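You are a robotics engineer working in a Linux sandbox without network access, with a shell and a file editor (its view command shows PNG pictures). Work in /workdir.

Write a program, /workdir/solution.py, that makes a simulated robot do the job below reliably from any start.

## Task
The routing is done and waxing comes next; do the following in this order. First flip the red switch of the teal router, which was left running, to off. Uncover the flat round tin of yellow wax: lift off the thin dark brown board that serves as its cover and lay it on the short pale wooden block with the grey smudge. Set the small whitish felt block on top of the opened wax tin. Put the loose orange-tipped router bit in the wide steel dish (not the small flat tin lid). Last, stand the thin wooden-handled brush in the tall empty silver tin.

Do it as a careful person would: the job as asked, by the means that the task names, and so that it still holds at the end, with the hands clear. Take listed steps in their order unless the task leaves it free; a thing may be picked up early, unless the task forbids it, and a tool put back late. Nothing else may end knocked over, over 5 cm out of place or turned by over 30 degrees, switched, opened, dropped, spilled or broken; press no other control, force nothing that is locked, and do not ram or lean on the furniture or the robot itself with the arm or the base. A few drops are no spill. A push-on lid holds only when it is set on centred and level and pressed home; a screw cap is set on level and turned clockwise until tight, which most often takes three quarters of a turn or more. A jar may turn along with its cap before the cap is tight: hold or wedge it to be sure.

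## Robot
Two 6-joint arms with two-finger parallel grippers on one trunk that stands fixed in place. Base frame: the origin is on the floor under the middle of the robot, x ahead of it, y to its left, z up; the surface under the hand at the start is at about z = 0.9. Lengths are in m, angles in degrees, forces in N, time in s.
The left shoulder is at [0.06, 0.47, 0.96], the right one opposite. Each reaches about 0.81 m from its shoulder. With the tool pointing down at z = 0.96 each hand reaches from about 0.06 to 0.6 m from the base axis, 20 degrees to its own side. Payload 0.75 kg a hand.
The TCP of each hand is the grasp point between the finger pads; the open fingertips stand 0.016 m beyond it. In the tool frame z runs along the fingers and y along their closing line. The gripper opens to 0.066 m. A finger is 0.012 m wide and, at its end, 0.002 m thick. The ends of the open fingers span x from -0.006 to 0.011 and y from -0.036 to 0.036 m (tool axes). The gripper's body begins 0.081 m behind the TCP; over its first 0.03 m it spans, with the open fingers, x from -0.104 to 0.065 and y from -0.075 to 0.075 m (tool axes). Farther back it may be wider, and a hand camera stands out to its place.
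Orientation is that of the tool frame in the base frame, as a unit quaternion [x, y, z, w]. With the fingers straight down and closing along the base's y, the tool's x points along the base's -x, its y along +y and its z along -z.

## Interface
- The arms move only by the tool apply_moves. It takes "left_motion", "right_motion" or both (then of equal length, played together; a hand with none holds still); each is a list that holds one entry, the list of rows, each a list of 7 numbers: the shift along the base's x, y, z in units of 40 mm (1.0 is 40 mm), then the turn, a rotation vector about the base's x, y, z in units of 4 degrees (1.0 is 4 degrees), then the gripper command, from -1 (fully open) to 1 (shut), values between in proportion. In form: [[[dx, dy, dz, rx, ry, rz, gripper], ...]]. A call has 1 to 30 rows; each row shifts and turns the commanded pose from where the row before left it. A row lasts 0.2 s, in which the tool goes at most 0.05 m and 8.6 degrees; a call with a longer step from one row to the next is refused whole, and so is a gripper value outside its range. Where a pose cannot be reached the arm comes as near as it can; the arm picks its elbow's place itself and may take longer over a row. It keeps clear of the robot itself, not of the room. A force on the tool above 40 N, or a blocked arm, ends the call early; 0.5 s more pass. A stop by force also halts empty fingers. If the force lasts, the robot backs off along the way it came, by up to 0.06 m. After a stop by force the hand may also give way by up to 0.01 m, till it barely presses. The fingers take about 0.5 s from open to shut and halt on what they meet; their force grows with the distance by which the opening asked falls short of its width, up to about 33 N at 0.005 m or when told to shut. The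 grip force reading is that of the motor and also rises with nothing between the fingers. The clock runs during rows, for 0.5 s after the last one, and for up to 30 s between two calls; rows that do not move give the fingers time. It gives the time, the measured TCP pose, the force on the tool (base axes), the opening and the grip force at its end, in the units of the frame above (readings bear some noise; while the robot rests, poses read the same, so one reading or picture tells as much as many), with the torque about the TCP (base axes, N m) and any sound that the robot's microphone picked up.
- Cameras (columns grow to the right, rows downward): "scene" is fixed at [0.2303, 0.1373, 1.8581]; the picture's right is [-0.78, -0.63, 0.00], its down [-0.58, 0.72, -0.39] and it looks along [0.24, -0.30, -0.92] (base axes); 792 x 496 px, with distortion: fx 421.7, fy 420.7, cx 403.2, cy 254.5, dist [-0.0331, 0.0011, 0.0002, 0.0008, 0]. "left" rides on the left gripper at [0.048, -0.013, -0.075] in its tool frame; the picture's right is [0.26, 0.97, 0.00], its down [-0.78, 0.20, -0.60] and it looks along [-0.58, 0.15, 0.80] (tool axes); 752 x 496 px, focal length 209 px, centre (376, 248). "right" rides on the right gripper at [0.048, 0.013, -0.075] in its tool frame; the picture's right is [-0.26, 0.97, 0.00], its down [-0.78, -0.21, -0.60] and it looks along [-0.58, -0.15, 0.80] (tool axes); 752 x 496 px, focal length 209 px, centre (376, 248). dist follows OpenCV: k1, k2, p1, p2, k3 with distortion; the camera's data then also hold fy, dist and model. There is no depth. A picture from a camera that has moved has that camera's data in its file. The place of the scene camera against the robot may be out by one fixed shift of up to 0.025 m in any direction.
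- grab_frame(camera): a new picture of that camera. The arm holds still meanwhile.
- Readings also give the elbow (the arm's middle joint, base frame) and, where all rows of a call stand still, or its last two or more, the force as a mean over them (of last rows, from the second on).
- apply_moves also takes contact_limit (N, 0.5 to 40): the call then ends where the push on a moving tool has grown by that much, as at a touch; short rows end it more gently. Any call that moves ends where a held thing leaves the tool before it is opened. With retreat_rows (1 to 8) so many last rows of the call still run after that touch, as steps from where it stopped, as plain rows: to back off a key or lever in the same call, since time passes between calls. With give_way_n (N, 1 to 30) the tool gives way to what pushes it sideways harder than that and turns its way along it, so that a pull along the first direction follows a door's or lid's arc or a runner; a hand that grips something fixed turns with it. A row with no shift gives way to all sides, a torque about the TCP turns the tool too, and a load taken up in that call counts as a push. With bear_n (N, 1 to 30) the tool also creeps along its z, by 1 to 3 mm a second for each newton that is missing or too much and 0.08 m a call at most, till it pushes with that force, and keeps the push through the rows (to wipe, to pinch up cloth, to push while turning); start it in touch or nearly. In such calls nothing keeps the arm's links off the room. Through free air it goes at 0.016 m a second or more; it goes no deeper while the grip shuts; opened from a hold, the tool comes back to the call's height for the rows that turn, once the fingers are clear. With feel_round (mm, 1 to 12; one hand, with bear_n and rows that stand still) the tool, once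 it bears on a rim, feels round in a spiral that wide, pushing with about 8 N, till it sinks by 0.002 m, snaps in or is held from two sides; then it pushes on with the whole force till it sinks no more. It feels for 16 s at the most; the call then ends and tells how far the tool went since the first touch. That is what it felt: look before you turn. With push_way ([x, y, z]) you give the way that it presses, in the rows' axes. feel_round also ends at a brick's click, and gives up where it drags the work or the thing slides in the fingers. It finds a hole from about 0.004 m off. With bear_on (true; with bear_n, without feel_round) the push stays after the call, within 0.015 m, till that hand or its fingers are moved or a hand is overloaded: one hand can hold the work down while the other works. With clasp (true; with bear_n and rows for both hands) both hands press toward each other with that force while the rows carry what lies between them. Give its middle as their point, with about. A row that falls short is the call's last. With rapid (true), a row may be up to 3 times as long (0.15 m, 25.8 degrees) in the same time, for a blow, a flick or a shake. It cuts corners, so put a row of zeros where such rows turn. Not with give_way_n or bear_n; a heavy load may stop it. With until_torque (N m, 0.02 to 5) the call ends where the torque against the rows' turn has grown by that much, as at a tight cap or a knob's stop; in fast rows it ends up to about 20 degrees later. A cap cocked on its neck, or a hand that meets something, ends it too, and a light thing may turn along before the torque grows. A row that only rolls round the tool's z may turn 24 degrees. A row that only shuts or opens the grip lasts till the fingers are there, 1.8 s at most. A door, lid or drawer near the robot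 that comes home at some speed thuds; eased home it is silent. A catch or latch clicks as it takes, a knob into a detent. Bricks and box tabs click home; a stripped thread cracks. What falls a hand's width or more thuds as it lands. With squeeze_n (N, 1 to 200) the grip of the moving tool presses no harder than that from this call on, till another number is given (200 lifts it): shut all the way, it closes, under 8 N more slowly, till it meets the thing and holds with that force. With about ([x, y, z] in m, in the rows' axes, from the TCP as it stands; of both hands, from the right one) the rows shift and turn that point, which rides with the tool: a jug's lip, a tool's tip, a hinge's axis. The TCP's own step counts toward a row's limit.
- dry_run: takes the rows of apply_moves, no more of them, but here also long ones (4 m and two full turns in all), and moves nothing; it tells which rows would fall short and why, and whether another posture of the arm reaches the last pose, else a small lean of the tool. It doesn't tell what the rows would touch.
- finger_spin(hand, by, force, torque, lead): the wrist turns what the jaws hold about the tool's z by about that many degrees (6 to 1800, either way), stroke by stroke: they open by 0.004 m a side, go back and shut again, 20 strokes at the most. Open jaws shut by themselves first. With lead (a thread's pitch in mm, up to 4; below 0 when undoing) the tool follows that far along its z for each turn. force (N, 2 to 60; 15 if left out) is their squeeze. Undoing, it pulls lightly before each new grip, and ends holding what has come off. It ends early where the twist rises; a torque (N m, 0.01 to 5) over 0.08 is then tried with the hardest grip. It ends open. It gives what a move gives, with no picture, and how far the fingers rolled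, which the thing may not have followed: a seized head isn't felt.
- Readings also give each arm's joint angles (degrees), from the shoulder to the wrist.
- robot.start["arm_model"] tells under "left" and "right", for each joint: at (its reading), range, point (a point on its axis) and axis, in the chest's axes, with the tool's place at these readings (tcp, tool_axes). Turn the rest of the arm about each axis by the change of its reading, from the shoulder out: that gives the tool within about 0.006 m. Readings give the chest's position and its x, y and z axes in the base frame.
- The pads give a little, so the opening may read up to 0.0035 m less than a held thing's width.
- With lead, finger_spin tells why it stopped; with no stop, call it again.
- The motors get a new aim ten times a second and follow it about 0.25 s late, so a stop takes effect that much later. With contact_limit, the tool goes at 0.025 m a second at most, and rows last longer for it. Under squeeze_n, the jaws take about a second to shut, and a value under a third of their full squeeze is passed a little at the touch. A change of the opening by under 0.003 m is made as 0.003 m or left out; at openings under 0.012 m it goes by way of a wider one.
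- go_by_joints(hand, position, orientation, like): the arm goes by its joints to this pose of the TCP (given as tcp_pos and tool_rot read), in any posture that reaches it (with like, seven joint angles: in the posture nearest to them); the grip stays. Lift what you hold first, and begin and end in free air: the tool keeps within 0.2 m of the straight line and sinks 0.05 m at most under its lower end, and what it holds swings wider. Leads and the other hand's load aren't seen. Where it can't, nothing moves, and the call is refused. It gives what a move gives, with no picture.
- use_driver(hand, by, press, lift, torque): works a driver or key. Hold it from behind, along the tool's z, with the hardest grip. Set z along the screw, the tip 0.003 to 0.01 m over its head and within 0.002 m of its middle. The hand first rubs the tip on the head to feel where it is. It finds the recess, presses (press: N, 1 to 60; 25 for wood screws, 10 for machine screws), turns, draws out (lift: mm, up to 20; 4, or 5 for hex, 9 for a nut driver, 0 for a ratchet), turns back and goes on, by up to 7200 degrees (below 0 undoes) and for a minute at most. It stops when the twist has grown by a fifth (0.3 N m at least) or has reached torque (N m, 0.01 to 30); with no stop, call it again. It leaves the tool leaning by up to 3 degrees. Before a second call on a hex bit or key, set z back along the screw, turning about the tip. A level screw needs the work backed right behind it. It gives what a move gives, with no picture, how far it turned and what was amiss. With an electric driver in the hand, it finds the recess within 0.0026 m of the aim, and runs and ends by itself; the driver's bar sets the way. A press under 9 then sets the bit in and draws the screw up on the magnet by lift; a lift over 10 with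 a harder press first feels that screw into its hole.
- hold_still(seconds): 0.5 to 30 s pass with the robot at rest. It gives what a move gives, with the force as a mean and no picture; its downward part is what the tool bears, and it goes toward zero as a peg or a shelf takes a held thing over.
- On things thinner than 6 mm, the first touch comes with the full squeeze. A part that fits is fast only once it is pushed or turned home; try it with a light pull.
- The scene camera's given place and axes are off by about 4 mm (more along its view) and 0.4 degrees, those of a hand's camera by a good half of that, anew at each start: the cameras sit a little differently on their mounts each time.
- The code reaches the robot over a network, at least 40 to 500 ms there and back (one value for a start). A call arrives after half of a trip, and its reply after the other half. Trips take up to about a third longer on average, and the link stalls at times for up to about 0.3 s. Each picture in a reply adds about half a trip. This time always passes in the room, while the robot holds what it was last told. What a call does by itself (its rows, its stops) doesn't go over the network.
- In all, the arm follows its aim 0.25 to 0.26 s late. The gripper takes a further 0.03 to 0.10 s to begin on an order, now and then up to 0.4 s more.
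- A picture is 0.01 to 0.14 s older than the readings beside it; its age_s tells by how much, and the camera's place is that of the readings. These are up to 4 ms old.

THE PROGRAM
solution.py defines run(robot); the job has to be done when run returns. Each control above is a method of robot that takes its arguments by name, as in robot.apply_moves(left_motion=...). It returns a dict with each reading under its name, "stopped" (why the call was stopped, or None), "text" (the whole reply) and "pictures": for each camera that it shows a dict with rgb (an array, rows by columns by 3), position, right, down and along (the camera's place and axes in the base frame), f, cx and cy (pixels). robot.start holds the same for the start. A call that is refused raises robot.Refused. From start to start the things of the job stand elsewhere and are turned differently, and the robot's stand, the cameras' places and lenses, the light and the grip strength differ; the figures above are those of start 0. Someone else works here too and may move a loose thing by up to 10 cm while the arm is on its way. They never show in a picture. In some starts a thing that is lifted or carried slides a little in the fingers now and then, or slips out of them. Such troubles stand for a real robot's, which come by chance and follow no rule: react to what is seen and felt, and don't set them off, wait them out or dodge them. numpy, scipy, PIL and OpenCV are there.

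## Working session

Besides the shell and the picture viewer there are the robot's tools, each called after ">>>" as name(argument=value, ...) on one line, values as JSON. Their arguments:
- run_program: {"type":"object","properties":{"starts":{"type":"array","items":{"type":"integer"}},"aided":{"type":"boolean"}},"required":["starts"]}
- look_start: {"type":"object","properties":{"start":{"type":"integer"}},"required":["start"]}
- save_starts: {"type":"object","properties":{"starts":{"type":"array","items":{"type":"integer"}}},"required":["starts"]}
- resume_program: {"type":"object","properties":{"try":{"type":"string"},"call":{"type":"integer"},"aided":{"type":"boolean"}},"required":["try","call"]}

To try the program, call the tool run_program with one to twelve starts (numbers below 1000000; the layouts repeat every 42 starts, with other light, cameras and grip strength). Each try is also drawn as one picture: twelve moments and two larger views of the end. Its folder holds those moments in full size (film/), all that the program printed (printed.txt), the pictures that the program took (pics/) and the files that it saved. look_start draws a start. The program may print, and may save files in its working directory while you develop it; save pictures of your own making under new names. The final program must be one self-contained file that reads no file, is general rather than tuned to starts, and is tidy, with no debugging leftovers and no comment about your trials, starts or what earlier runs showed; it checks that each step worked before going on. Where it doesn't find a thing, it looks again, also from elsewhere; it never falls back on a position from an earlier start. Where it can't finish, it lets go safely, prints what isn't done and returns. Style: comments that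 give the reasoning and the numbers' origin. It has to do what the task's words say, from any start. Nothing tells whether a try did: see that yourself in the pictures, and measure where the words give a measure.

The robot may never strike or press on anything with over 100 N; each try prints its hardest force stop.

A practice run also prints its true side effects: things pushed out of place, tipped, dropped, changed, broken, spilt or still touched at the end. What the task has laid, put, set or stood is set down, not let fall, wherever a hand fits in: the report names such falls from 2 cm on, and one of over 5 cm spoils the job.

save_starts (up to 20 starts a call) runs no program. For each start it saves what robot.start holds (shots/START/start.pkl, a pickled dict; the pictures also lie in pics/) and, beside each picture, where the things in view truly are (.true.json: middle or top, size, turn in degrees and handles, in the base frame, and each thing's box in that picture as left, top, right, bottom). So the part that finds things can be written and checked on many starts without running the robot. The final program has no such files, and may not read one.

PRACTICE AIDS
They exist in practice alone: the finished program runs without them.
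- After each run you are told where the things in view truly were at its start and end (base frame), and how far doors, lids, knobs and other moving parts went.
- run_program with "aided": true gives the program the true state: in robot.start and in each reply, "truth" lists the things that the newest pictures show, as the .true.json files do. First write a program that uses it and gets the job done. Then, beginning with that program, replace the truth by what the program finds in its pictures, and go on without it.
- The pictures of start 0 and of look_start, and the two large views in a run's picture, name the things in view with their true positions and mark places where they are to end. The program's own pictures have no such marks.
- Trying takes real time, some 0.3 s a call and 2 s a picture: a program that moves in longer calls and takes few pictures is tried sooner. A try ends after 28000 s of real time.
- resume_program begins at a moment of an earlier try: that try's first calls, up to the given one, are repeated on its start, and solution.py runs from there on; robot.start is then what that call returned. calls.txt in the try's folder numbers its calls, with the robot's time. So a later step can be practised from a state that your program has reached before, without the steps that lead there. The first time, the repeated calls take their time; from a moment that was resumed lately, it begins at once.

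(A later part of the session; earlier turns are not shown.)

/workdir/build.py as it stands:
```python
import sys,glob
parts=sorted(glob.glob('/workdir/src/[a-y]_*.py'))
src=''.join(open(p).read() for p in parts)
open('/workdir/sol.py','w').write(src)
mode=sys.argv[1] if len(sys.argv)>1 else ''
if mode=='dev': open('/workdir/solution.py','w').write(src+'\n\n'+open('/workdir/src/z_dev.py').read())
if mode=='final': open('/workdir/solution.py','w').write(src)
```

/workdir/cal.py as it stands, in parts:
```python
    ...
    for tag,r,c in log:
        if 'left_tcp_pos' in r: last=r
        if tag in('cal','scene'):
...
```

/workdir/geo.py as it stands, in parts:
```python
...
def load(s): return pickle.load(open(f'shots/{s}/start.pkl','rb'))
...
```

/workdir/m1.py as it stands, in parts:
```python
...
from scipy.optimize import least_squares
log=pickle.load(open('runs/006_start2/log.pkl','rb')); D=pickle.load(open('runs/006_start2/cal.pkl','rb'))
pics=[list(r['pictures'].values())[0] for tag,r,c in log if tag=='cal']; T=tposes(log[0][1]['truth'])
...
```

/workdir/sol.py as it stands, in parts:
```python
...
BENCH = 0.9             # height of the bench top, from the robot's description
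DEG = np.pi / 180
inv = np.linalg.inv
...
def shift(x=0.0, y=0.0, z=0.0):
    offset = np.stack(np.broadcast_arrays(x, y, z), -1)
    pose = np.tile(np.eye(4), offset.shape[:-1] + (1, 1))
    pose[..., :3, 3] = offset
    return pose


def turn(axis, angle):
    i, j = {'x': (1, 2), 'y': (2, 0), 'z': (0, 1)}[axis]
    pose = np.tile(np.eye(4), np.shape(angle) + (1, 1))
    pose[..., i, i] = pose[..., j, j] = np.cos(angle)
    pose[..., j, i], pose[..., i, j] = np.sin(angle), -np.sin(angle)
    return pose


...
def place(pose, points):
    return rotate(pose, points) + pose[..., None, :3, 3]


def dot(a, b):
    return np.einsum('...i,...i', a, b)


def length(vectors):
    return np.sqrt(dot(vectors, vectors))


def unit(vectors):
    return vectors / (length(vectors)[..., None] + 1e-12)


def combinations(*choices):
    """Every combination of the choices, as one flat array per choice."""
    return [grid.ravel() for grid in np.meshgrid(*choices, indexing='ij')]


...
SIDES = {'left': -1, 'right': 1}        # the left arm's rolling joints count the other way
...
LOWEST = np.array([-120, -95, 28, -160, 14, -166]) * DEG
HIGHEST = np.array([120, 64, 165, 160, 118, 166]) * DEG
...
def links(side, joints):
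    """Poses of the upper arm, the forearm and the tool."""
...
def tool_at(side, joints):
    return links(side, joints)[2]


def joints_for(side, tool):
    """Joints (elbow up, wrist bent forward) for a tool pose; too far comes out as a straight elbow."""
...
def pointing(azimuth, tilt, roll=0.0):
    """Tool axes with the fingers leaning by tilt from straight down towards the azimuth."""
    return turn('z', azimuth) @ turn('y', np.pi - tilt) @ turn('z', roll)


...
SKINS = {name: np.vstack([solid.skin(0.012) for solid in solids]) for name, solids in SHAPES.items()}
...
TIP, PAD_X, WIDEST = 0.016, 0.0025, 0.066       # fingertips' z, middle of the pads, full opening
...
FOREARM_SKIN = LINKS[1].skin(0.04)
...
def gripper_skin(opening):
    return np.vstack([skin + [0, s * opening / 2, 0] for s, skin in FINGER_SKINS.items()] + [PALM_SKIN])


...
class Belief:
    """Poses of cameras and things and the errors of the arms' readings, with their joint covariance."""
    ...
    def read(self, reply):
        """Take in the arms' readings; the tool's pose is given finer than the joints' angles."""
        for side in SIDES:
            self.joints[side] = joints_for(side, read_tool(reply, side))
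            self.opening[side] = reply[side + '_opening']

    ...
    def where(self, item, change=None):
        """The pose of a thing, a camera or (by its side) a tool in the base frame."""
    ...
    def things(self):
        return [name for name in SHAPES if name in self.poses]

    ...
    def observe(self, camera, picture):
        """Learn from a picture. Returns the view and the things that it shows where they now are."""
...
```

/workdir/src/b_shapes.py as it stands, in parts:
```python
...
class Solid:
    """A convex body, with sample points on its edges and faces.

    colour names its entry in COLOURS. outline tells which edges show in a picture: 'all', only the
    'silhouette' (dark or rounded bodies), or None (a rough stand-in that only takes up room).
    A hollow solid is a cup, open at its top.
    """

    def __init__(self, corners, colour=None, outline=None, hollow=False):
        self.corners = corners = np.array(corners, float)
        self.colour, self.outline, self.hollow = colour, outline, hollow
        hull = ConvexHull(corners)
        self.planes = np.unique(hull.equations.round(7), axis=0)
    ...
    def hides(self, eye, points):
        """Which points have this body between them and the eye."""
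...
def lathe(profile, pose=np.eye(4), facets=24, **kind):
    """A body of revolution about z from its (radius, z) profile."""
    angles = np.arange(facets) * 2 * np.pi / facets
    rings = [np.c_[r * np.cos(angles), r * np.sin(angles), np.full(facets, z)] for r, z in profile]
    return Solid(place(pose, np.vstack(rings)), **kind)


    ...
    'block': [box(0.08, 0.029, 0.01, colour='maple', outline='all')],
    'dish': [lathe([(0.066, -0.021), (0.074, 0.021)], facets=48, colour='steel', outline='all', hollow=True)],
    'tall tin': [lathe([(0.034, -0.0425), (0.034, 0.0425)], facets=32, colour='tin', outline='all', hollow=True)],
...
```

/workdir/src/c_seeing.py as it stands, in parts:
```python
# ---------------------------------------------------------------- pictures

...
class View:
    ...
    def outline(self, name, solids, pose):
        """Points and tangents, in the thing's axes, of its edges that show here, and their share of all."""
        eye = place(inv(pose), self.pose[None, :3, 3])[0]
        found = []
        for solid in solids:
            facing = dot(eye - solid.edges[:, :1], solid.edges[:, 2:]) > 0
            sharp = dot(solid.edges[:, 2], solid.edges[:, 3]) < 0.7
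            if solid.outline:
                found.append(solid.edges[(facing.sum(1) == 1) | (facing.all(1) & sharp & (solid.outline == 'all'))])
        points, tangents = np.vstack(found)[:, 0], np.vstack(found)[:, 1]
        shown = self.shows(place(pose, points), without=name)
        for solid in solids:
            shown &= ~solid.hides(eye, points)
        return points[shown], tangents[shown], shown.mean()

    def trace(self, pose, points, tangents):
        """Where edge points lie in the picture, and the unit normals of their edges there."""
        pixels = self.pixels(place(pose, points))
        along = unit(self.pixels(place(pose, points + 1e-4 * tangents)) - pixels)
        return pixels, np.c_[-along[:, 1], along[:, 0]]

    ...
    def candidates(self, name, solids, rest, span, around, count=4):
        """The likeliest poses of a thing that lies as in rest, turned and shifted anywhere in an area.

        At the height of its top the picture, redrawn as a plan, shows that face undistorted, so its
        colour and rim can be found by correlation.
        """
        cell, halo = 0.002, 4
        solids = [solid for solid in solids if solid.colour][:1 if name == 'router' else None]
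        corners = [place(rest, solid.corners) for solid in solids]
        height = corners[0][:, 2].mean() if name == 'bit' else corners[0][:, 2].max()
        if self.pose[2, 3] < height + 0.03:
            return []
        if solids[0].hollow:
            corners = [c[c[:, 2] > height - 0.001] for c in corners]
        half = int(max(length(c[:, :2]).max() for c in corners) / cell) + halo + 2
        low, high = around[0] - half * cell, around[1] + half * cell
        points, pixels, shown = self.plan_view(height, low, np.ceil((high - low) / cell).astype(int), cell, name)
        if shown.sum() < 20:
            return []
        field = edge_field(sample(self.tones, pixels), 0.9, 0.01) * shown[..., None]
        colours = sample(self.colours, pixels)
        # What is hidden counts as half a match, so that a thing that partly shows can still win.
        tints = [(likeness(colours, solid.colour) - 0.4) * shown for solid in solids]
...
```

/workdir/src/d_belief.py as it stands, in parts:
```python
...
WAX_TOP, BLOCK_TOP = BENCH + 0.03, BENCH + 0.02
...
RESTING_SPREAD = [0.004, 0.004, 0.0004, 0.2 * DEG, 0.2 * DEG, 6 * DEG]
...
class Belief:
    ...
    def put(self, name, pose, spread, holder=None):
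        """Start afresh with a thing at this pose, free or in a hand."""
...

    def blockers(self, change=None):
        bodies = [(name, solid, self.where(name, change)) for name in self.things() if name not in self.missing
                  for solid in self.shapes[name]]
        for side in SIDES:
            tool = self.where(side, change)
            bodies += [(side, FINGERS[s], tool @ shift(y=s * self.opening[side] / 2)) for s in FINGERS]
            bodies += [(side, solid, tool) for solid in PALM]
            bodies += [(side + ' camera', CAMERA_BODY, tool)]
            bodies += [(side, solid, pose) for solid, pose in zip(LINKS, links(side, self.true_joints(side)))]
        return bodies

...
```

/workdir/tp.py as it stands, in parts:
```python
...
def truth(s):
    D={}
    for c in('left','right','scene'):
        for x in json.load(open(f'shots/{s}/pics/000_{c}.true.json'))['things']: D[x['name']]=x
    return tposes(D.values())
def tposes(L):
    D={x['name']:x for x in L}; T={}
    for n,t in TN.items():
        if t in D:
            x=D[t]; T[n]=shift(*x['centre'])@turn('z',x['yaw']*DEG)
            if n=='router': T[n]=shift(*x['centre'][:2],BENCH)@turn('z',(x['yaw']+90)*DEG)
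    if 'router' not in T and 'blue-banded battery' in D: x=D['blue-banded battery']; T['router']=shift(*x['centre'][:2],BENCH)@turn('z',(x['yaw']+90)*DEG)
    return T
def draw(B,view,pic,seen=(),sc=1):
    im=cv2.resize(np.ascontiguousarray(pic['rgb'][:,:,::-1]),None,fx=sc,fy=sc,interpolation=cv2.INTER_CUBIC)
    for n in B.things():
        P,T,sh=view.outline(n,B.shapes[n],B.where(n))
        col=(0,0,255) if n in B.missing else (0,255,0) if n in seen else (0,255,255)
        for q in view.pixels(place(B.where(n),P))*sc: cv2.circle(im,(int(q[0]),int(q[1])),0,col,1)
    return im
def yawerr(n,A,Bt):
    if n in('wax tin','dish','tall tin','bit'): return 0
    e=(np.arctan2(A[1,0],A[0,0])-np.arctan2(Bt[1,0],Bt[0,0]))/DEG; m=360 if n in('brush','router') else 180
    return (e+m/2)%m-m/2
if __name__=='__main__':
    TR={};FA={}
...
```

View /workdir/v/g.png

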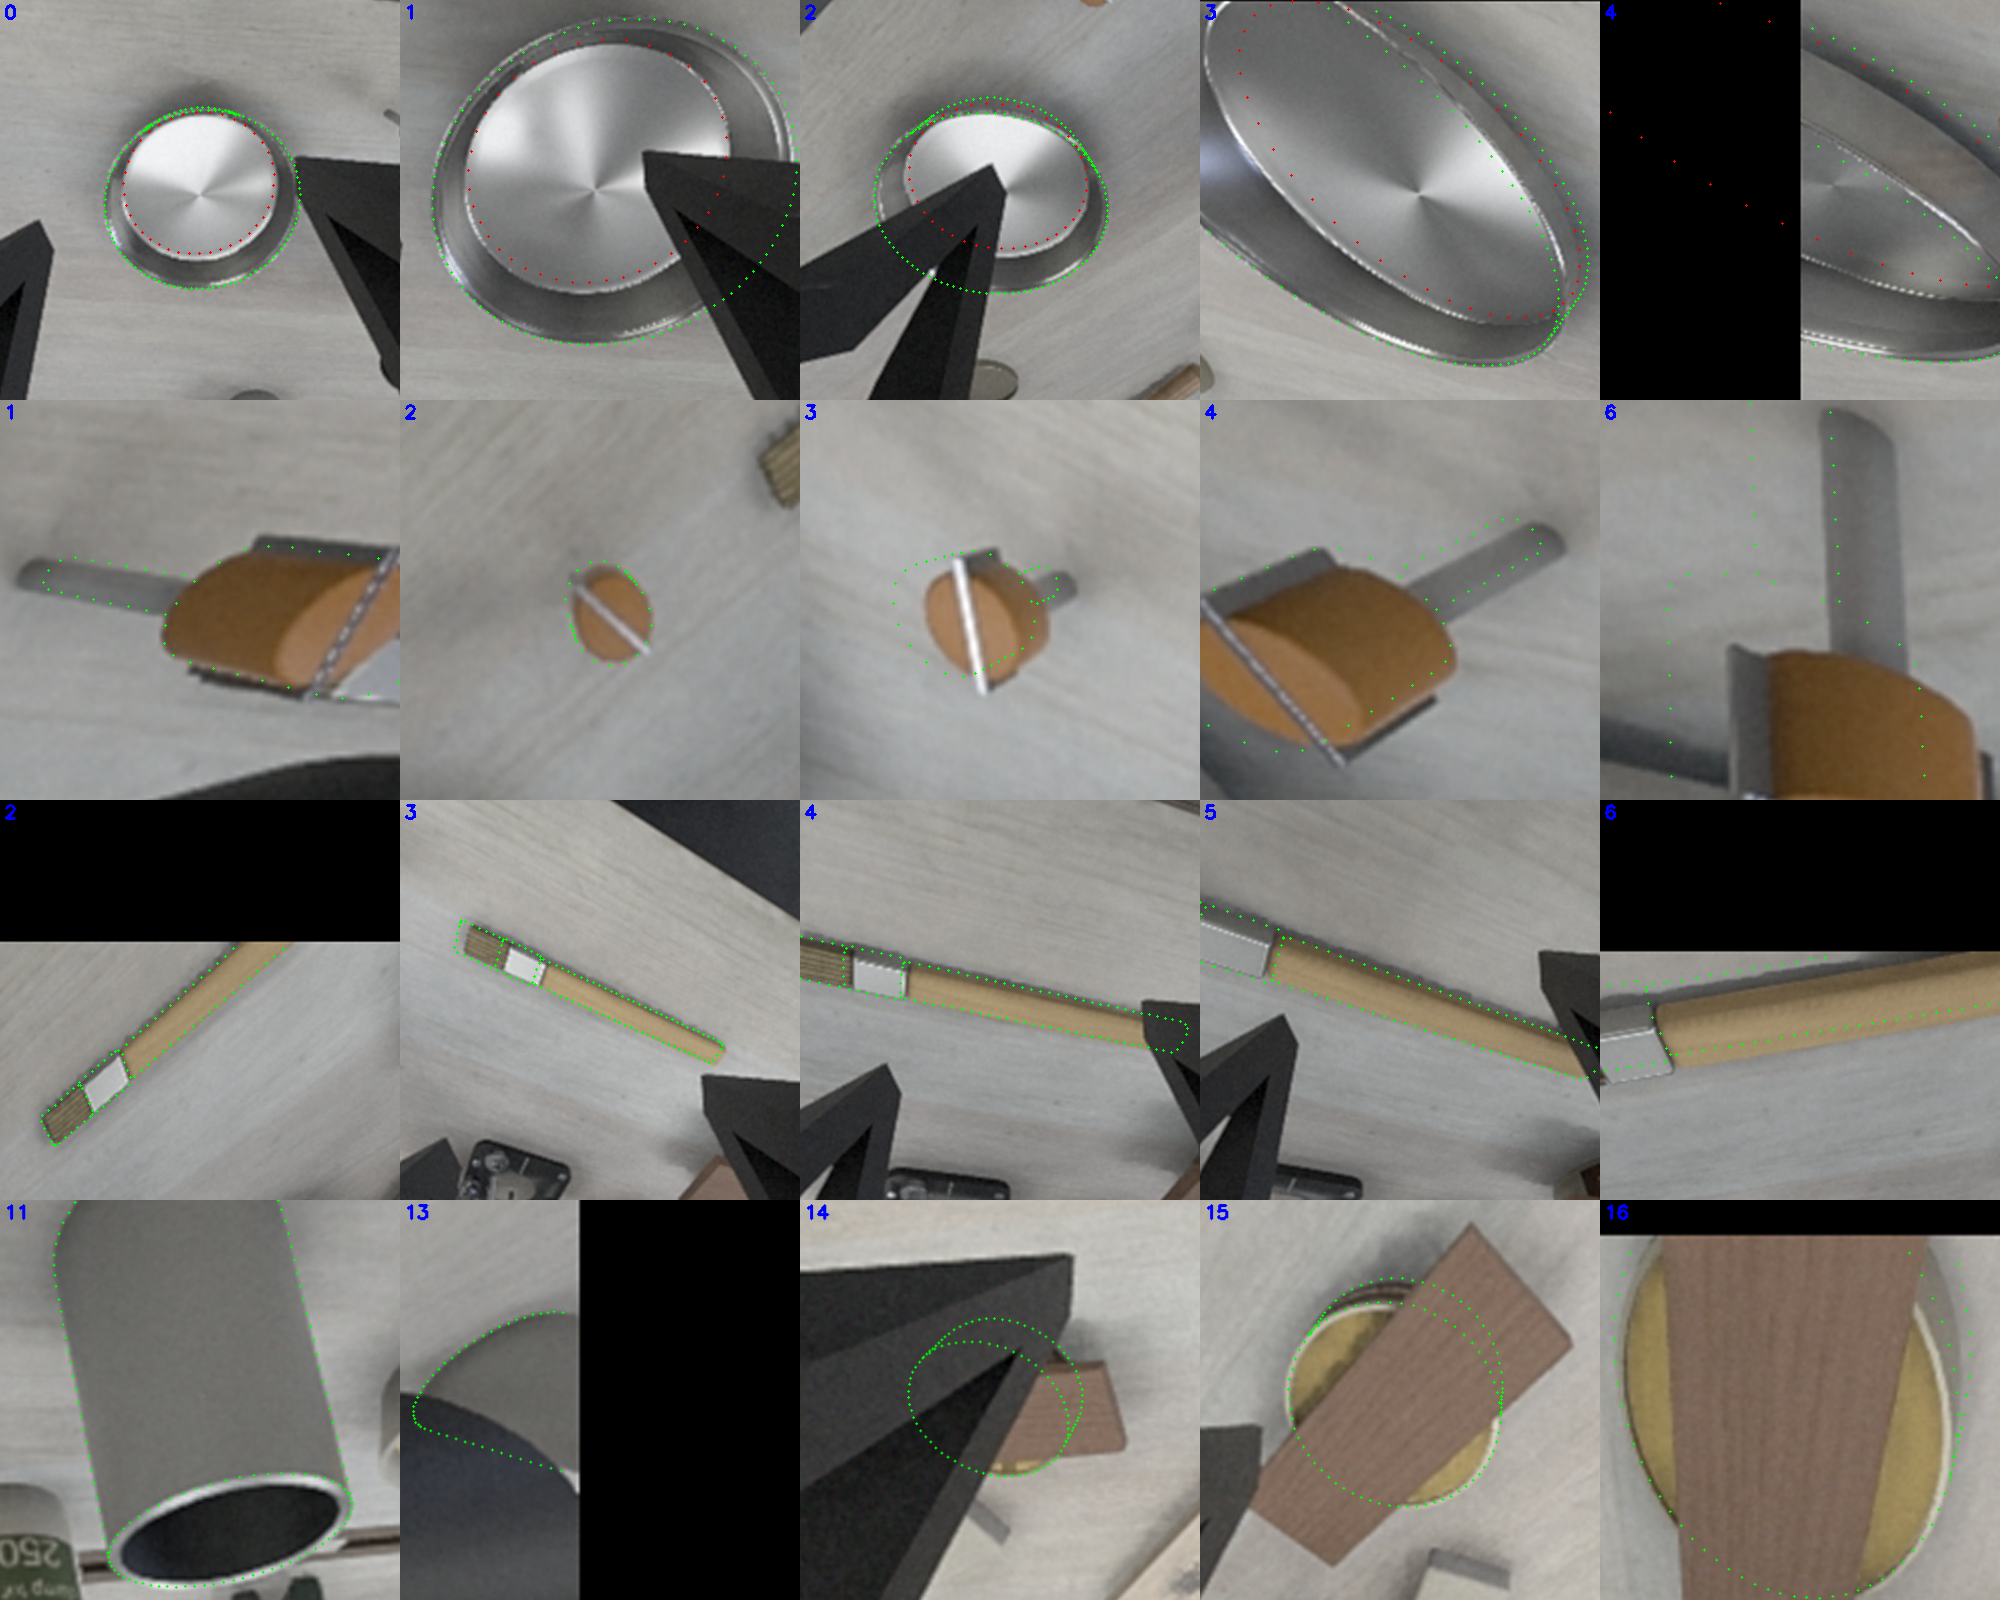

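```bash
cd /workdir; python3 - <<'E'
p='src/b_shapes.py'; s=open(p).read()
s=s.replace("""    'dish': [lathe([(0.066, -0.021), (0.074, 0.021)], facets=48, colour='steel', outline='all', hollow=True)],""",
"""    'dish': [lathe([(0.064, -0.01), (0.074, 0.021)], facets=48, colour='steel', outline='rims', hollow=True),
             lathe([(0.064, -0.021), (0.064, -0.01)])],                                     # its thick floor""")
s=s.replace("""'silhouette' (dark or rounded bodies), or None""","""'silhouette' (dark or rounded bodies), the 'rims' of a cup's mouth and floor, or None""")
open(p,'w').write(s)
p='src/c_seeing.py'; s=open(p).read()
a=s.index("        found = []\n"); b=s.index("    def trace(")
s=s[:a]+"""        found = []
        for solid in solids:
            faces_seen = (dot(eye - solid.edges[:, :1], solid.edges[:, 2:]) > 0).sum(1)
            sharp = dot(solid.edges[:, 2], solid.edges[:, 3]) < 0.7
            shows = {'silhouette': faces_seen == 1, 'all': (faces_seen == 1) | (faces_seen == 2) & sharp,
                     'rims': sharp, None: slice(0)}
            found.append(solid.edges[shows[solid.outline], :2])
        edges = np.vstack(found)
        for solid in solids:
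            edges = edges[~solid.hides(eye, edges[:, 0])]
        shown = self.shows(place(pose, edges[:, 0]), without=name)
        return edges[shown, 0], edges[shown, 1], shown.sum() / max(1, len(shown))

"""+s[b:]
a=s.index("        height = corners[0][:, 2].mean()"); b=s.index("        half = int(")
s=s[:a]+"""        levels = corners[0][:, 2]
        height = {'bit': levels.mean(), 'dish': levels.min()}.get(name, levels.max())
        if self.pose[2, 3] < height + 0.03:
            return []
        if solids[0].hollow:
            corners = [corners[0][np.abs(levels - height) < 0.001]]
"""+s[b:]
open(p,'w').write(s)
E
cat > ts.py <<'E'
from tp import *
log=pickle.load(open(sys.argv[1]+'/log.pkl','rb')); d=log[0][1]; T=tposes(d['truth']); B=Belief(d); ims=[]
def rep(cam,p):
    t=time.time(); view,seen=B.observe(cam,p); ims.append(draw(B,view,p,seen)); cv2.imwrite(f'v/c{len(ims)-1}.png',ims[-1])
    print(len(ims)-1,cam,'%.1fs'%(time.time()-t),' '.join(f'{n}:{m:.2f}/{sh:.1f}' for n,pp,m,sh,de in B.log if pp is None and sh>.15),'| new',[n for n in seen if any(l[0]==n and l[1] is not None for l in B.log)],'missing',B.missing)
    print('      err',' '.join(f'{n}{np.round((B.where(n)-T[n])[:3,3]*1e3).astype(int)}' for n in B.things() if n in T),np.round(B.errors[cam][:6]/DEG,1) if cam in SIDES else '')
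for tag,r,c in log[1:]:
    if 'left_tcp_pos' in r: B.read(r)
    if tag in('cal','scene'):
        if not ims and tag!='scene': B.read(d); rep('scene',d['pictures']['scene']); B.read(last)
        rep(*list(r['pictures'].items())[0])
    if 'left_tcp_pos' in r: last=r
E
python3 build.py; export OMP_NUM_THREADS=1; python3 ts.py runs/006_start2
```

```text
0 scene 9.6s router:0.00/1.0 board:0.00/1.0 wax tin:0.00/1.0 block:0.00/1.0 dish:0.00/1.0 tall tin:0.00/1.0 bit:0.00/1.0 brush:0.00/1.0 felt:0.00/1.0 | new ['router', 'board', 'wax tin', 'block', 'dish', 'tall tin', 'bit', 'brush', 'felt'] missing set()
      err router[-20 -10   0] board[-21  -6   0] wax tin[-22  -5   0] block[-17  -6   0] dish[-21 -15   0] tall tin[-18 -10   0] bit[-23 -12   0] brush[-23 -10   0] felt[-19  -7   0] 
1 right 0.3s dish:0.79/1.0 tall tin:0.45/1.0 bit:0.45/0.9 brush:0.71/0.4 | new [] missing set()
      err router[ 1 13  0] board[-1 17  0] wax tin[-2 17  0] block[ 3 18  0] dish[2 8 0] tall tin[ 5 13  0] bit[ 0 11  0] brush[-2 11  0] felt[ 1 16  0] [-0.4 -0.3  0.3  1.  -0.7 -0. ]
2 right 0.2s dish:0.70/0.8 tall tin:0.54/1.0 bit:0.41/1.0 brush:0.61/0.4 | new [] missing set()
      err router[0 9 0] board[-1 13  0] wax tin[-3 13  0] block[ 2 14  0] dish[-1  5  0] tall tin[3 8 0] bit[-2  9  1] brush[-3  7 -1] felt[ 1 12  0] [ 0.3 -0.4 -0.3  0.4  0.4  0.8]
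3 right 0.3s router:0.54/0.3 board:0.93/0.2 block:0.75/0.5 dish:0.78/0.7 tall tin:0.40/0.7 bit:0.73/1.0 brush:0.78/0.7 felt:0.61/0.9 | new [] missing set()
      err router[1 5 0] board[-1  7  0] wax tin[-3  8  0] block[ 1 10  0] dish[2 2 0] tall tin[5 5 0] bit[-1  3  1] brush[-1  3 -1] felt[1 8 0] [-0.1  0.  -0.7  0.2  0.5  0.3]
4 right 0.3s router:0.56/0.7 board:0.89/0.3 block:0.77/0.7 dish:0.69/0.8 bit:0.51/1.0 brush:0.77/1.0 felt:0.58/1.0 | new [] missing set()
      err router[-1  3  0] board[-4  5  0] wax tin[-5  6  0] block[-1  8  0] dish[0 0 0] tall tin[3 3 0] bit[-2  1  1] brush[-3  0 -1] felt[-1  5  0] [-0.3 -0.5 -0.4  0.4  1.  -0. ]
5 right 0.3s router:0.67/0.4 board:0.88/0.2 block:0.75/0.5 dish:0.63/0.5 bit:0.44/1.0 brush:0.72/0.9 felt:0.52/1.0 | new [] missing set()
      err router[-1  2  1] board[-3  5  0] wax tin[-4  6  0] block[-1  8  0] dish[1 1 0] tall tin[3 3 0] bit[-2  1  1] brush[-2  1 -1] felt[0 5 0] [-0.2 -0.3 -0.4  0.4  1.  -0. ]
6 right 0.2s router:0.62/0.3 board:0.80/0.4 block:0.60/0.7 bit:0.35/0.5 brush:0.68/0.9 felt:0.46/1.0 | new [] missing set()
      err router[-1  3  1] board[-3  5  0] wax tin[-4  6  0] block[-1  8  0] dish[1 1 0] tall tin[3 4 0] bit[-2  1  1] brush[-2  1 -1] felt[0 5 0] [-0.2 -0.3 -0.4  0.5  1.  -0. ]
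7 right 0.4s router:0.54/0.9 board:0.89/1.0 wax tin:0.16/0.5 block:0.78/0.8 dish:0.60/0.6 tall tin:0.68/0.3 bit:0.40/1.0 brush:0.65/0.9 felt:0.58/1.0 | new [] missing {'wax tin'}
      err router[-1  3  1] board[-2  5  0] wax tin[-4  6  0] block[-1  8  0] dish[0 1 0] tall tin[3 3 0] bit[-2  1  1] brush[-1  1 -1] felt[ 0  6 -1] [-0.  -0.3 -0.3  0.4  0.4  0.1]
8 right 0.2s router:0.60/1.0 board:0.96/0.2 wax tin:0.00/1.0 block:0.77/0.8 dish:0.61/0.5 tall tin:0.56/0.5 felt:0.62/1.0 | new [] missing {'wax tin'}
      err router[-1  3  1] board[-2  5  0] wax tin[-4  7  0] block[-1  8  0] dish[1 1 0] tall tin[4 3 0] bit[-2  2  1] brush[-1  1 -1] felt[ 0  6 -1] [-0.  -0.3 -0.3  0.3  0.3  0.2]
9 right 0.3s router:0.60/1.0 board:0.81/1.0 wax tin:0.00/1.0 block:0.61/0.3 tall tin:0.59/0.7 brush:0.93/0.3 felt:0.62/0.9 | new [] missing {'wax tin'}
      err router[-1  3  1] board[-2  5  0] wax tin[-3  7  0] block[-1  8  0] dish[1 1 0] tall tin[5 2 0] bit[-2  2  1] brush[-2  2 -1] felt[ 1  6 -1] [-0.1 -0.2 -0.2  0.1  0.6  0.4]
10 right 0.3s router:0.50/1.0 board:0.34/1.0 wax tin:0.00/1.0 block:0.20/0.2 tall tin:0.46/0.6 brush:0.74/1.0 | new ['wax tin'] missing set()
      err router[0 4 0] board[-2  6  0] wax tin[-1 11  0] block[0 8 0] dish[2 1 0] tall tin[4 3 0] bit[-1  2  1] brush[-1  2 -1] felt[ 1  7 -1] [-0.2  0.1 -0.3  0.1  0.3  0.4]
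11 right 0.2s router:0.62/0.6 dish:0.84/0.3 tall tin:0.67/0.5 brush:0.74/1.0 | new [] missing set()
      err router[0 4 0] board[-2  6  0] wax tin[-2 11  0] block[0 8 0] dish[1 1 0] tall tin[4 4 0] bit[-1  2  1] brush[-1  2 -1] felt[ 1  7 -1] [-0.2  0.1 -0.3  0.1  0.2  0.4]
12 right 0.2s block:0.77/0.3 tall tin:0.32/1.0 | new [] missing set()
      err router[0 4 0] board[-2  6  0] wax tin[-2 11  0] block[0 8 0] dish[1 1 0] tall tin[4 4 0] bit[-1  2  1] brush[-1  2 -1] felt[ 1  7 -1] [ 0.   0.1 -0.3  0.1  0.   0.3]
13 right 0.4s router:0.62/0.2 board:0.78/0.9 wax tin:0.60/0.6 dish:0.85/0.7 tall tin:0.25/1.0 bit:0.72/0.2 brush:0.75/1.0 | new [] missing {'tall tin'}
      err router[0 5 0] board[-2  6  0] wax tin[-1  9  0] block[-1  8  0] dish[1 2 0] tall tin[3 4 0] bit[-1  1  1] brush[-2  3 -1] felt[ 1  7 -1] [ 0.   0.  -0.3  0.1  0.4  0.6]
14 right 0.3s dish:0.70/0.9 tall tin:0.00/1.0 | new [] missing {'tall tin'}
      err router[-1  5  0] board[-3  6  0] wax tin[-1  9  0] block[-1  8  0] dish[0 2 0] tall tin[3 3 0] bit[-2  1  1] brush[-2  3 -1] felt[ 0  7 -1] [ 0.1 -0.2 -0.2 -0.2  0.5  0.6]
15 left 0.4s board:0.82/0.4 block:0.75/1.0 tall tin:0.00/1.0 | new [] missing {'tall tin'}
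      err router[-2  5  0] board[-4  6  0] wax tin[-2  9  0] block[-3  9  0] dish[-1  2  0] tall tin[2 4 0] bit[-3  1  1] brush[-3  3 -1] felt[-1  7 -1] [-0.1 -0.1 -0.2  0.   2.7 -0.4]
16 left 0.4s router:0.59/1.0 board:0.88/0.9 wax tin:0.65/0.5 block:0.76/0.7 tall tin:0.00/1.0 felt:0.69/1.0 | new ['tall tin'] missing set()
      err router[-4  4  0] board[-5  6  0] wax tin[-5  8  0] block[-5  8  0] dish[-2  1  0] tall tin[3 0 1] bit[-4  0  1] brush[-5  2 -1] felt[-3  6 -1] [-1.  -0.1 -0.3  1.1  3.1 -1.4]
17 left 0.3s router:0.53/1.0 board:0.89/0.7 wax tin:0.84/0.5 block:0.81/0.4 dish:0.48/1.0 tall tin:0.46/0.4 bit:0.47/0.2 brush:0.72/0.4 felt:0.64/1.0 | new [] missing set()
      err router[0 3 0] board[-1  5  0] wax tin[-2  6  0] block[-1  6  0] dish[-1  0  0] tall tin[ 6 -4  1] bit[-2  0  1] brush[-3  1 -1] felt[ 0  5 -1] [-1.5  0.6 -0.5  1.6  2.6 -2.1]
18 left 0.2s router:0.49/1.0 board:0.91/0.4 dish:0.48/1.0 brush:0.66/1.0 felt:0.64/1.0 | new [] missing set()
      err router[0 3 0] board[-1  5  0] wax tin[-2  6  0] block[-1  6  0] dish[-1 -1  0] tall tin[ 6 -4  1] bit[-3  0  1] brush[-2  1 -1] felt[ 0  5 -1] [-1.3  0.6 -0.6  1.3  2.8 -2. ]
19 left 0.4s router:0.70/0.7 board:0.93/1.0 wax tin:0.21/0.6 block:0.74/0.7 brush:0.68/0.8 felt:0.57/0.7 | new [] missing {'wax tin'}
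      err router[-1  2  0] board[-3  4  0] wax tin[-3  5  0] block[-2  5  0] dish[-1 -1  0] tall tin[ 6 -5  1] bit[-3 -1  1] brush[-3  1 -1] felt[-1  4 -1] [-1.   0.4 -0.1  1.2  1.9 -1.7]
20 left 0.3s board:0.92/0.7 wax tin:0.00/1.0 block:0.79/0.7 brush:0.88/0.6 felt:0.53/0.5 | new [] missing {'wax tin'}
      err router[-1  2  0] board[-3  4  0] wax tin[-3  5  0] block[-2  5  0] dish[-1 -1  0] tall tin[ 6 -5  1] bit[-3 -1  1] brush[-2  1  0] felt[-1  4 -1] [-0.9  0.4 -0.2  1.   2.1 -1.4]
21 left 0.3s router:0.60/1.0 board:0.69/0.4 wax tin:0.00/1.0 block:0.82/0.8 dish:0.36/0.5 tall tin:0.56/1.0 felt:0.69/0.8 | new [] missing {'wax tin'}
      err router[-1  2  0] board[-3  4  0] wax tin[-3  5  0] block[-3  5  0] dish[ 0 -1  0] tall tin[ 5 -3  1] bit[-3 -1  1] brush[-3  1  0] felt[-2  4 -1] [-0.8  0.4 -0.2  1.2  1.8 -1.3]
```

```bash
cd /workdir; cat > src/e_planner.py <<'E'
# ---------------------------------------------------------------- planning

DESTINATION = {'board': 'block', 'felt': 'wax tin', 'bit': 'dish', 'brush': 'tall tin'}
WIDTH = {'board': 0.05, 'felt': 0.045, 'bit': 0.018, 'brush': 0.013}        # where it is gripped
GAPE = {'board': WIDEST, 'felt': WIDEST, 'bit': 0.046, 'brush': 0.042}      # jaws on the way in and out
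DISH_FLOOR, TIN_FLOOR = BENCH + 0.011, BENCH + 0.003
STAND_OFF = 0.07        # back along the fingers: from there the hand's camera sees the thing between them
ROOM = 0.02             # a gap that is safe with all errors of sight and motion together
UP = np.array([0.0, 0.0, 1.0])


def grasps(name, pose):
    """Ways to take a thing: the tool's poses, the thing's poses in the tool, and their drawbacks.

    The jaws close across the thing's narrow side (y) and may lean about that line. A skew of the
    jaws is a last resort for a thing in a corner.
    """
    standing = name == 'bit' and pose[2, 2] > 0.7
    # The board and felt are best held in the middle. The brush is held where 0.1 m of its handle
    # stays free to go into the tin. The bit is held by its head; standing, from any side.
    places = {'board': [0, -0.02, 0.02, -0.04, 0.04], 'felt': [0, -0.012, 0.012, -0.024, 0.024],
              'brush': [0.03, 0.052, 0, -0.04, -0.07], 'bit': [0]}[name]
    skews = np.arange(0, 180, 15) if standing else [0, -12, 12, -24, 24] if name == 'felt' else [0, -10, 10]
    along, skew, tilt, flip = combinations(places, np.array(skews) * DEG, np.arange(-72, 73, 8) * DEG, [0, np.pi])
    drawback = 0.5 * ((along - places[0]) / 0.04) ** 2 + 0.5 * tilt ** 2
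    if standing:
        pose = pose @ turn('z', skew)
        seat = pose @ shift(z=0.0175)
    else:
        drawback += (skew / (10 * DEG)) ** 2
        if name == 'bit':       # lying, it is spun about its axis so that x points down
            pose = pose @ turn('z', np.arctan2(-pose[2, 1], -pose[2, 0]))
        seat = (pose @ shift(z=0.0175) @ turn('y', -90 * DEG) if name == 'bit' else pose @ shift(along)) @ turn('z', skew)
    # The lower corner of the 12 mm wide fingertips goes to 1 mm over the board's underside (the tin
    # is below), 5 mm over the felt's, and right down to the bench for the brush, which is 8 mm thin.
    # The bit's head lies 7 mm inside the tips.
    lowest = {'board': -0.005, 'felt': -0.005, 'brush': -0.004, 'bit': -0.008}[name]
    inside = 0.007 if name == 'bit' else 0.0
    height = lowest + 0.005 * np.abs(np.sin(tilt)) + inside * np.cos(tilt)
    tools = (seat @ shift(z=np.maximum(height, 0) if name == 'bit' else height) @ pointing(0.0, tilt, flip)
             @ shift(-PAD_X, 0, inside - TIP))
    return tools, inv(tools) @ pose, drawback


def settled(name, poses, level):
    """The poses moved up or down till the thing just touches a surface at this level."""
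    return shift(z=level - place(poses, SKINS[name])[..., 2].min(-1)) @ poses


def goals(name, destination):
    """Poses in which a thing may be let go at its destination, and their drawbacks."""
    over = shift(*destination[:3, 3]) @ turn('z', np.arctan2(destination[1, 0], destination[0, 0]))
    yaws = np.arange(0, 360, 15) * DEG
    if name == 'board':         # best along the block and in its middle
        yaw, slide, lean = combinations(yaws, [0, -0.025, 0.025], np.array([0, -6, 6]) * DEG)
        poses = settled(name, over @ shift(slide) @ turn('z', yaw) @ turn('y', lean), BLOCK_TOP)
        return poses, 1.2 * np.abs(np.sin(yaw)) + 30 * np.abs(slide) + 15 * np.abs(lean)
    if name == 'felt':
        yaw, lean = combinations(yaws, np.array([0, -8, 8, -16, 16]) * DEG)
        return settled(name, over @ turn('z', yaw) @ turn('y', lean), WAX_TOP), 8 * np.abs(lean)
    if name == 'bit':           # laid down: on its 6 mm shank it would topple as the jaws open
        yaw, lean = combinations(yaws, np.array([-90, -80, -70, -60, 60, 70, 80, 90]) * DEG)
        poses = settled(name, over @ turn('z', yaw) @ turn('y', lean) @ shift(z=-0.01), DISH_FLOOR)
        return poses, 5 * np.cos(lean) ** 2
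    # Bristles up. Crossing the tin's axis at half its depth, the handle keeps off both rim and wall.
    yaw, lean = combinations(yaws, np.array([0, -9, 9, -18, 18]) * DEG)
    poses = settled(name, over @ turn('z', yaw) @ turn('y', lean - 90 * DEG) @ shift(0.086 - 0.042), TIN_FLOOR)
    return poses, 6 * lean ** 2


def strain(joints):
    """How awkward postures are: near the joints' ends or with the forearm rolled over; inf if impossible."""
    margin = np.minimum(joints - LOWEST, HIGHEST - joints)
    cost = (np.clip(1 - margin / (15 * DEG), 0, 1) ** 2).sum(-1) + 0.15 * joints[..., 3] ** 2
    return np.where(margin.min(-1) < 0, np.inf, cost)


def smooth(joints):
    """Whether no joint leaps along a way (the last axis but one), as it would round its range's end."""
    return np.abs(np.diff(joints, axis=-2)).max((-1, -2)) < 50 * DEG


def cheapest(bounds, full_cost, batch=60):
    """The index with the least full cost, and that cost, given lower bounds; None if all are inf."""
    order = np.argsort(bounds)[:np.isfinite(bounds).sum()]
    best, least = None, np.inf
    for first in range(0, min(len(order), 3000), batch):
        some = order[first:first + batch]
        if bounds[some[0]] >= least - 0.3 - first / 500:     # the longer the search, the less is left to gain
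            break
        costs = full_cost(some)
        if costs.min() < least:
            best, least = some[costs.argmin()], costs.min()
    return best, least


class Planner:
    """Chooses grasps, set-downs, viewpoints and ways, all in true joints and poses."""

    def __init__(self, belief):
        self.belief = belief

    def joints(self, side, tools):
        return joints_for(side, shift(*-self.belief.errors[side][6:]) @ tools)

    def tools(self, side, joints):
        return shift(*self.belief.errors[side][6:]) @ tool_at(side, joints)

    def gaps(self, side, joints, opening, load=None, grips=None, touch=()):
        """The gap (up to twice ROOM) to the bench, the clutter and each thing, for each set of joints.

        What is listed in touch may be met by the fingertips and the load, but not by the rest.
        """
        belief = self.belief
        _, fore, tool = links(side, joints.reshape(-1, 6))
        hand = gripper_skin(opening)
        hand = hand[np.argsort(hand[:, 2])]
        firm = len(FOREARM_SKIN) + (hand[:, 2] < -0.012).sum()
        parts = [place(fore, FOREARM_SKIN), place(tool, hand)]
        if load:
            parts.append(place(tool @ np.broadcast_to(grips, joints.shape[:-1] + (4, 4)).reshape(-1, 4, 4), SKINS[load]))
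        cloud = np.concatenate(parts, 1) + belief.errors[side][6:]
        # The load may start out touching its neighbours, so it is granted the error of sight.
        slack = np.where(np.arange(cloud.shape[1]) < len(FOREARM_SKIN) + len(hand), 0, 0.005)
        gaps = [(cloud[..., 2] - BENCH + slack)[:, :firm if 'bench' in touch else None].min(1),
                np.maximum(belief.clutter_distance(cloud).min(1), 0.003)]       # known only roughly: never a bar
        for name in belief.things():
            if name != load and name not in belief.holder:
                points, pose = cloud[:, :firm if name in touch else None], belief.where(name)
                extent = place(pose, SKINS[name])
                near = ((points > extent.min(0) - 2 * ROOM) & (points < extent.max(0) + 2 * ROOM)).all(-1)
                distance, local = np.full(near.shape, 2 * ROOM), place(inv(pose), points[near])
                distance[near] = np.min([solid.distance(local) for solid in belief.shapes[name]], 0)
                gaps.append((distance + slack[:near.shape[1]]).min(1))
        return np.minimum(gaps, 2 * ROOM).T.reshape(joints.shape[:-1] + (-1,))

    def leg_cost(self, side, tools, offsets, *hand):
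        """The cost of straight legs from tool poses through these offsets (pose, step, xyz)."""
        joints = self.joints(side, shift(*np.moveaxis(offsets, -1, 0)) @ tools[:, None])
        gaps = self.gaps(side, joints, *hand).min(1)
        cost = strain(joints).max(1) / 2 + 6 * (np.clip(1 - gaps / ROOM, 0, 1) ** 2).sum(1)
        return np.where((gaps.min(1) > 0.002) & smooth(joints), cost, np.inf)

    def station_cost(self, side, name, tools, grips, into=None):
        """The cost of taking or leaving a thing at tool poses, and the loaded leg's best corners for each.

        The empty hand comes or goes along its fingers; the load goes up, and back if something is overhead.
        """
        back = -tools[:, None, :3, 2]
        touch = ('bench', name, into or ('wax tin' if name == 'board' else None))
        empty = self.leg_cost(side, tools, back * np.array([[0], [0.015], [0.04], [STAND_OFF]]), GAPE[name], None, None, touch)
        steps = np.array([[0], [0.3], [0.6], [1]])
        if into == 'tall tin':      # along the brush, till its end is 25 mm over the rim
            ways = [(tools @ grips)[:, None, :3, 0] * (0.012 + 0.098 * steps)]
        else:
            ways = [0.012 * UP + 0.05 * steps * unit(way) for way in (UP + 0 * back, back, back * [1, 1, 0] + 0.1 * UP)]
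        costs = np.array([self.leg_cost(side, tools, way, WIDTH[name], name, grips[:, None], touch) + 0.2 * i
                          for i, way in enumerate(ways[:1 if into == 'dish' else None])])
        return empty + costs.min(0), np.array(ways)[costs.argmin(0), np.arange(len(tools))][:, [0, -1]]

    def bound(self, side, tools):
        """A quick lower bound of station_cost."""
        return (strain(self.joints(side, tools @ shift(z=-STAND_OFF))) + strain(self.joints(side, tools))) / 2

    def pick(self, name, targets, into, sides=SIDES, like=None):
        """The best (side, tool pose, loaded leg) to take a thing so that it can be left at one of the targets."""
        poses, flaws = targets
        best, least = None, np.inf
        for side in sides:
            tools, grips, costs = grasps(name, self.belief.where(name))
            if like is not None:    # the hand is already there, and each new grasp needs a new look
                costs = costs + 3 * length((tools - like)[:, :3, :3].reshape(-1, 9)) + 50 * length((tools - like)[:, :3, 3])
            usable = np.isfinite(self.bound(side, tools))
            tools, grips, costs = tools[usable], grips[usable], costs[usable]
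            ends = poses @ inv(grips)[:, None]
            onward = self.bound(side, ends) + flaws
            legs = np.zeros((len(tools), 2, 3))

            def full_cost(some):
                cost, legs[some] = self.station_cost(side, name, tools[some], grips[some])
                cost += costs[some]
                for k, i in enumerate(some):
                    if cost[k] + onward[i].min() >= min(least, cost[:k].min(initial=np.inf)):
                        cost[k] = np.inf
                    else:
                        cost[k] += self.leave(side, name, grips[i], targets, into)[2]
                return cost

            i, cost = cheapest(costs + self.bound(side, tools) + onward.min(1), full_cost)
            if cost < least:
                best, least = (side, tools[i], legs[i]), cost
        self.cost = least
        return best

    def leave(self, side, name, grip, targets, into, like=None):
        """The best tool pose to let go of a thing held like this, its loaded leg and its cost."""
        tools, flaws = targets[0] @ inv(grip), targets[1]
        if like is not None:
            flaws = flaws + 3 * length((tools - like)[:, :3, :3].reshape(-1, 9)) + 50 * length((tools - like)[:, :3, 3])
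        legs = np.zeros((len(tools), 2, 3))

        def full_cost(some):
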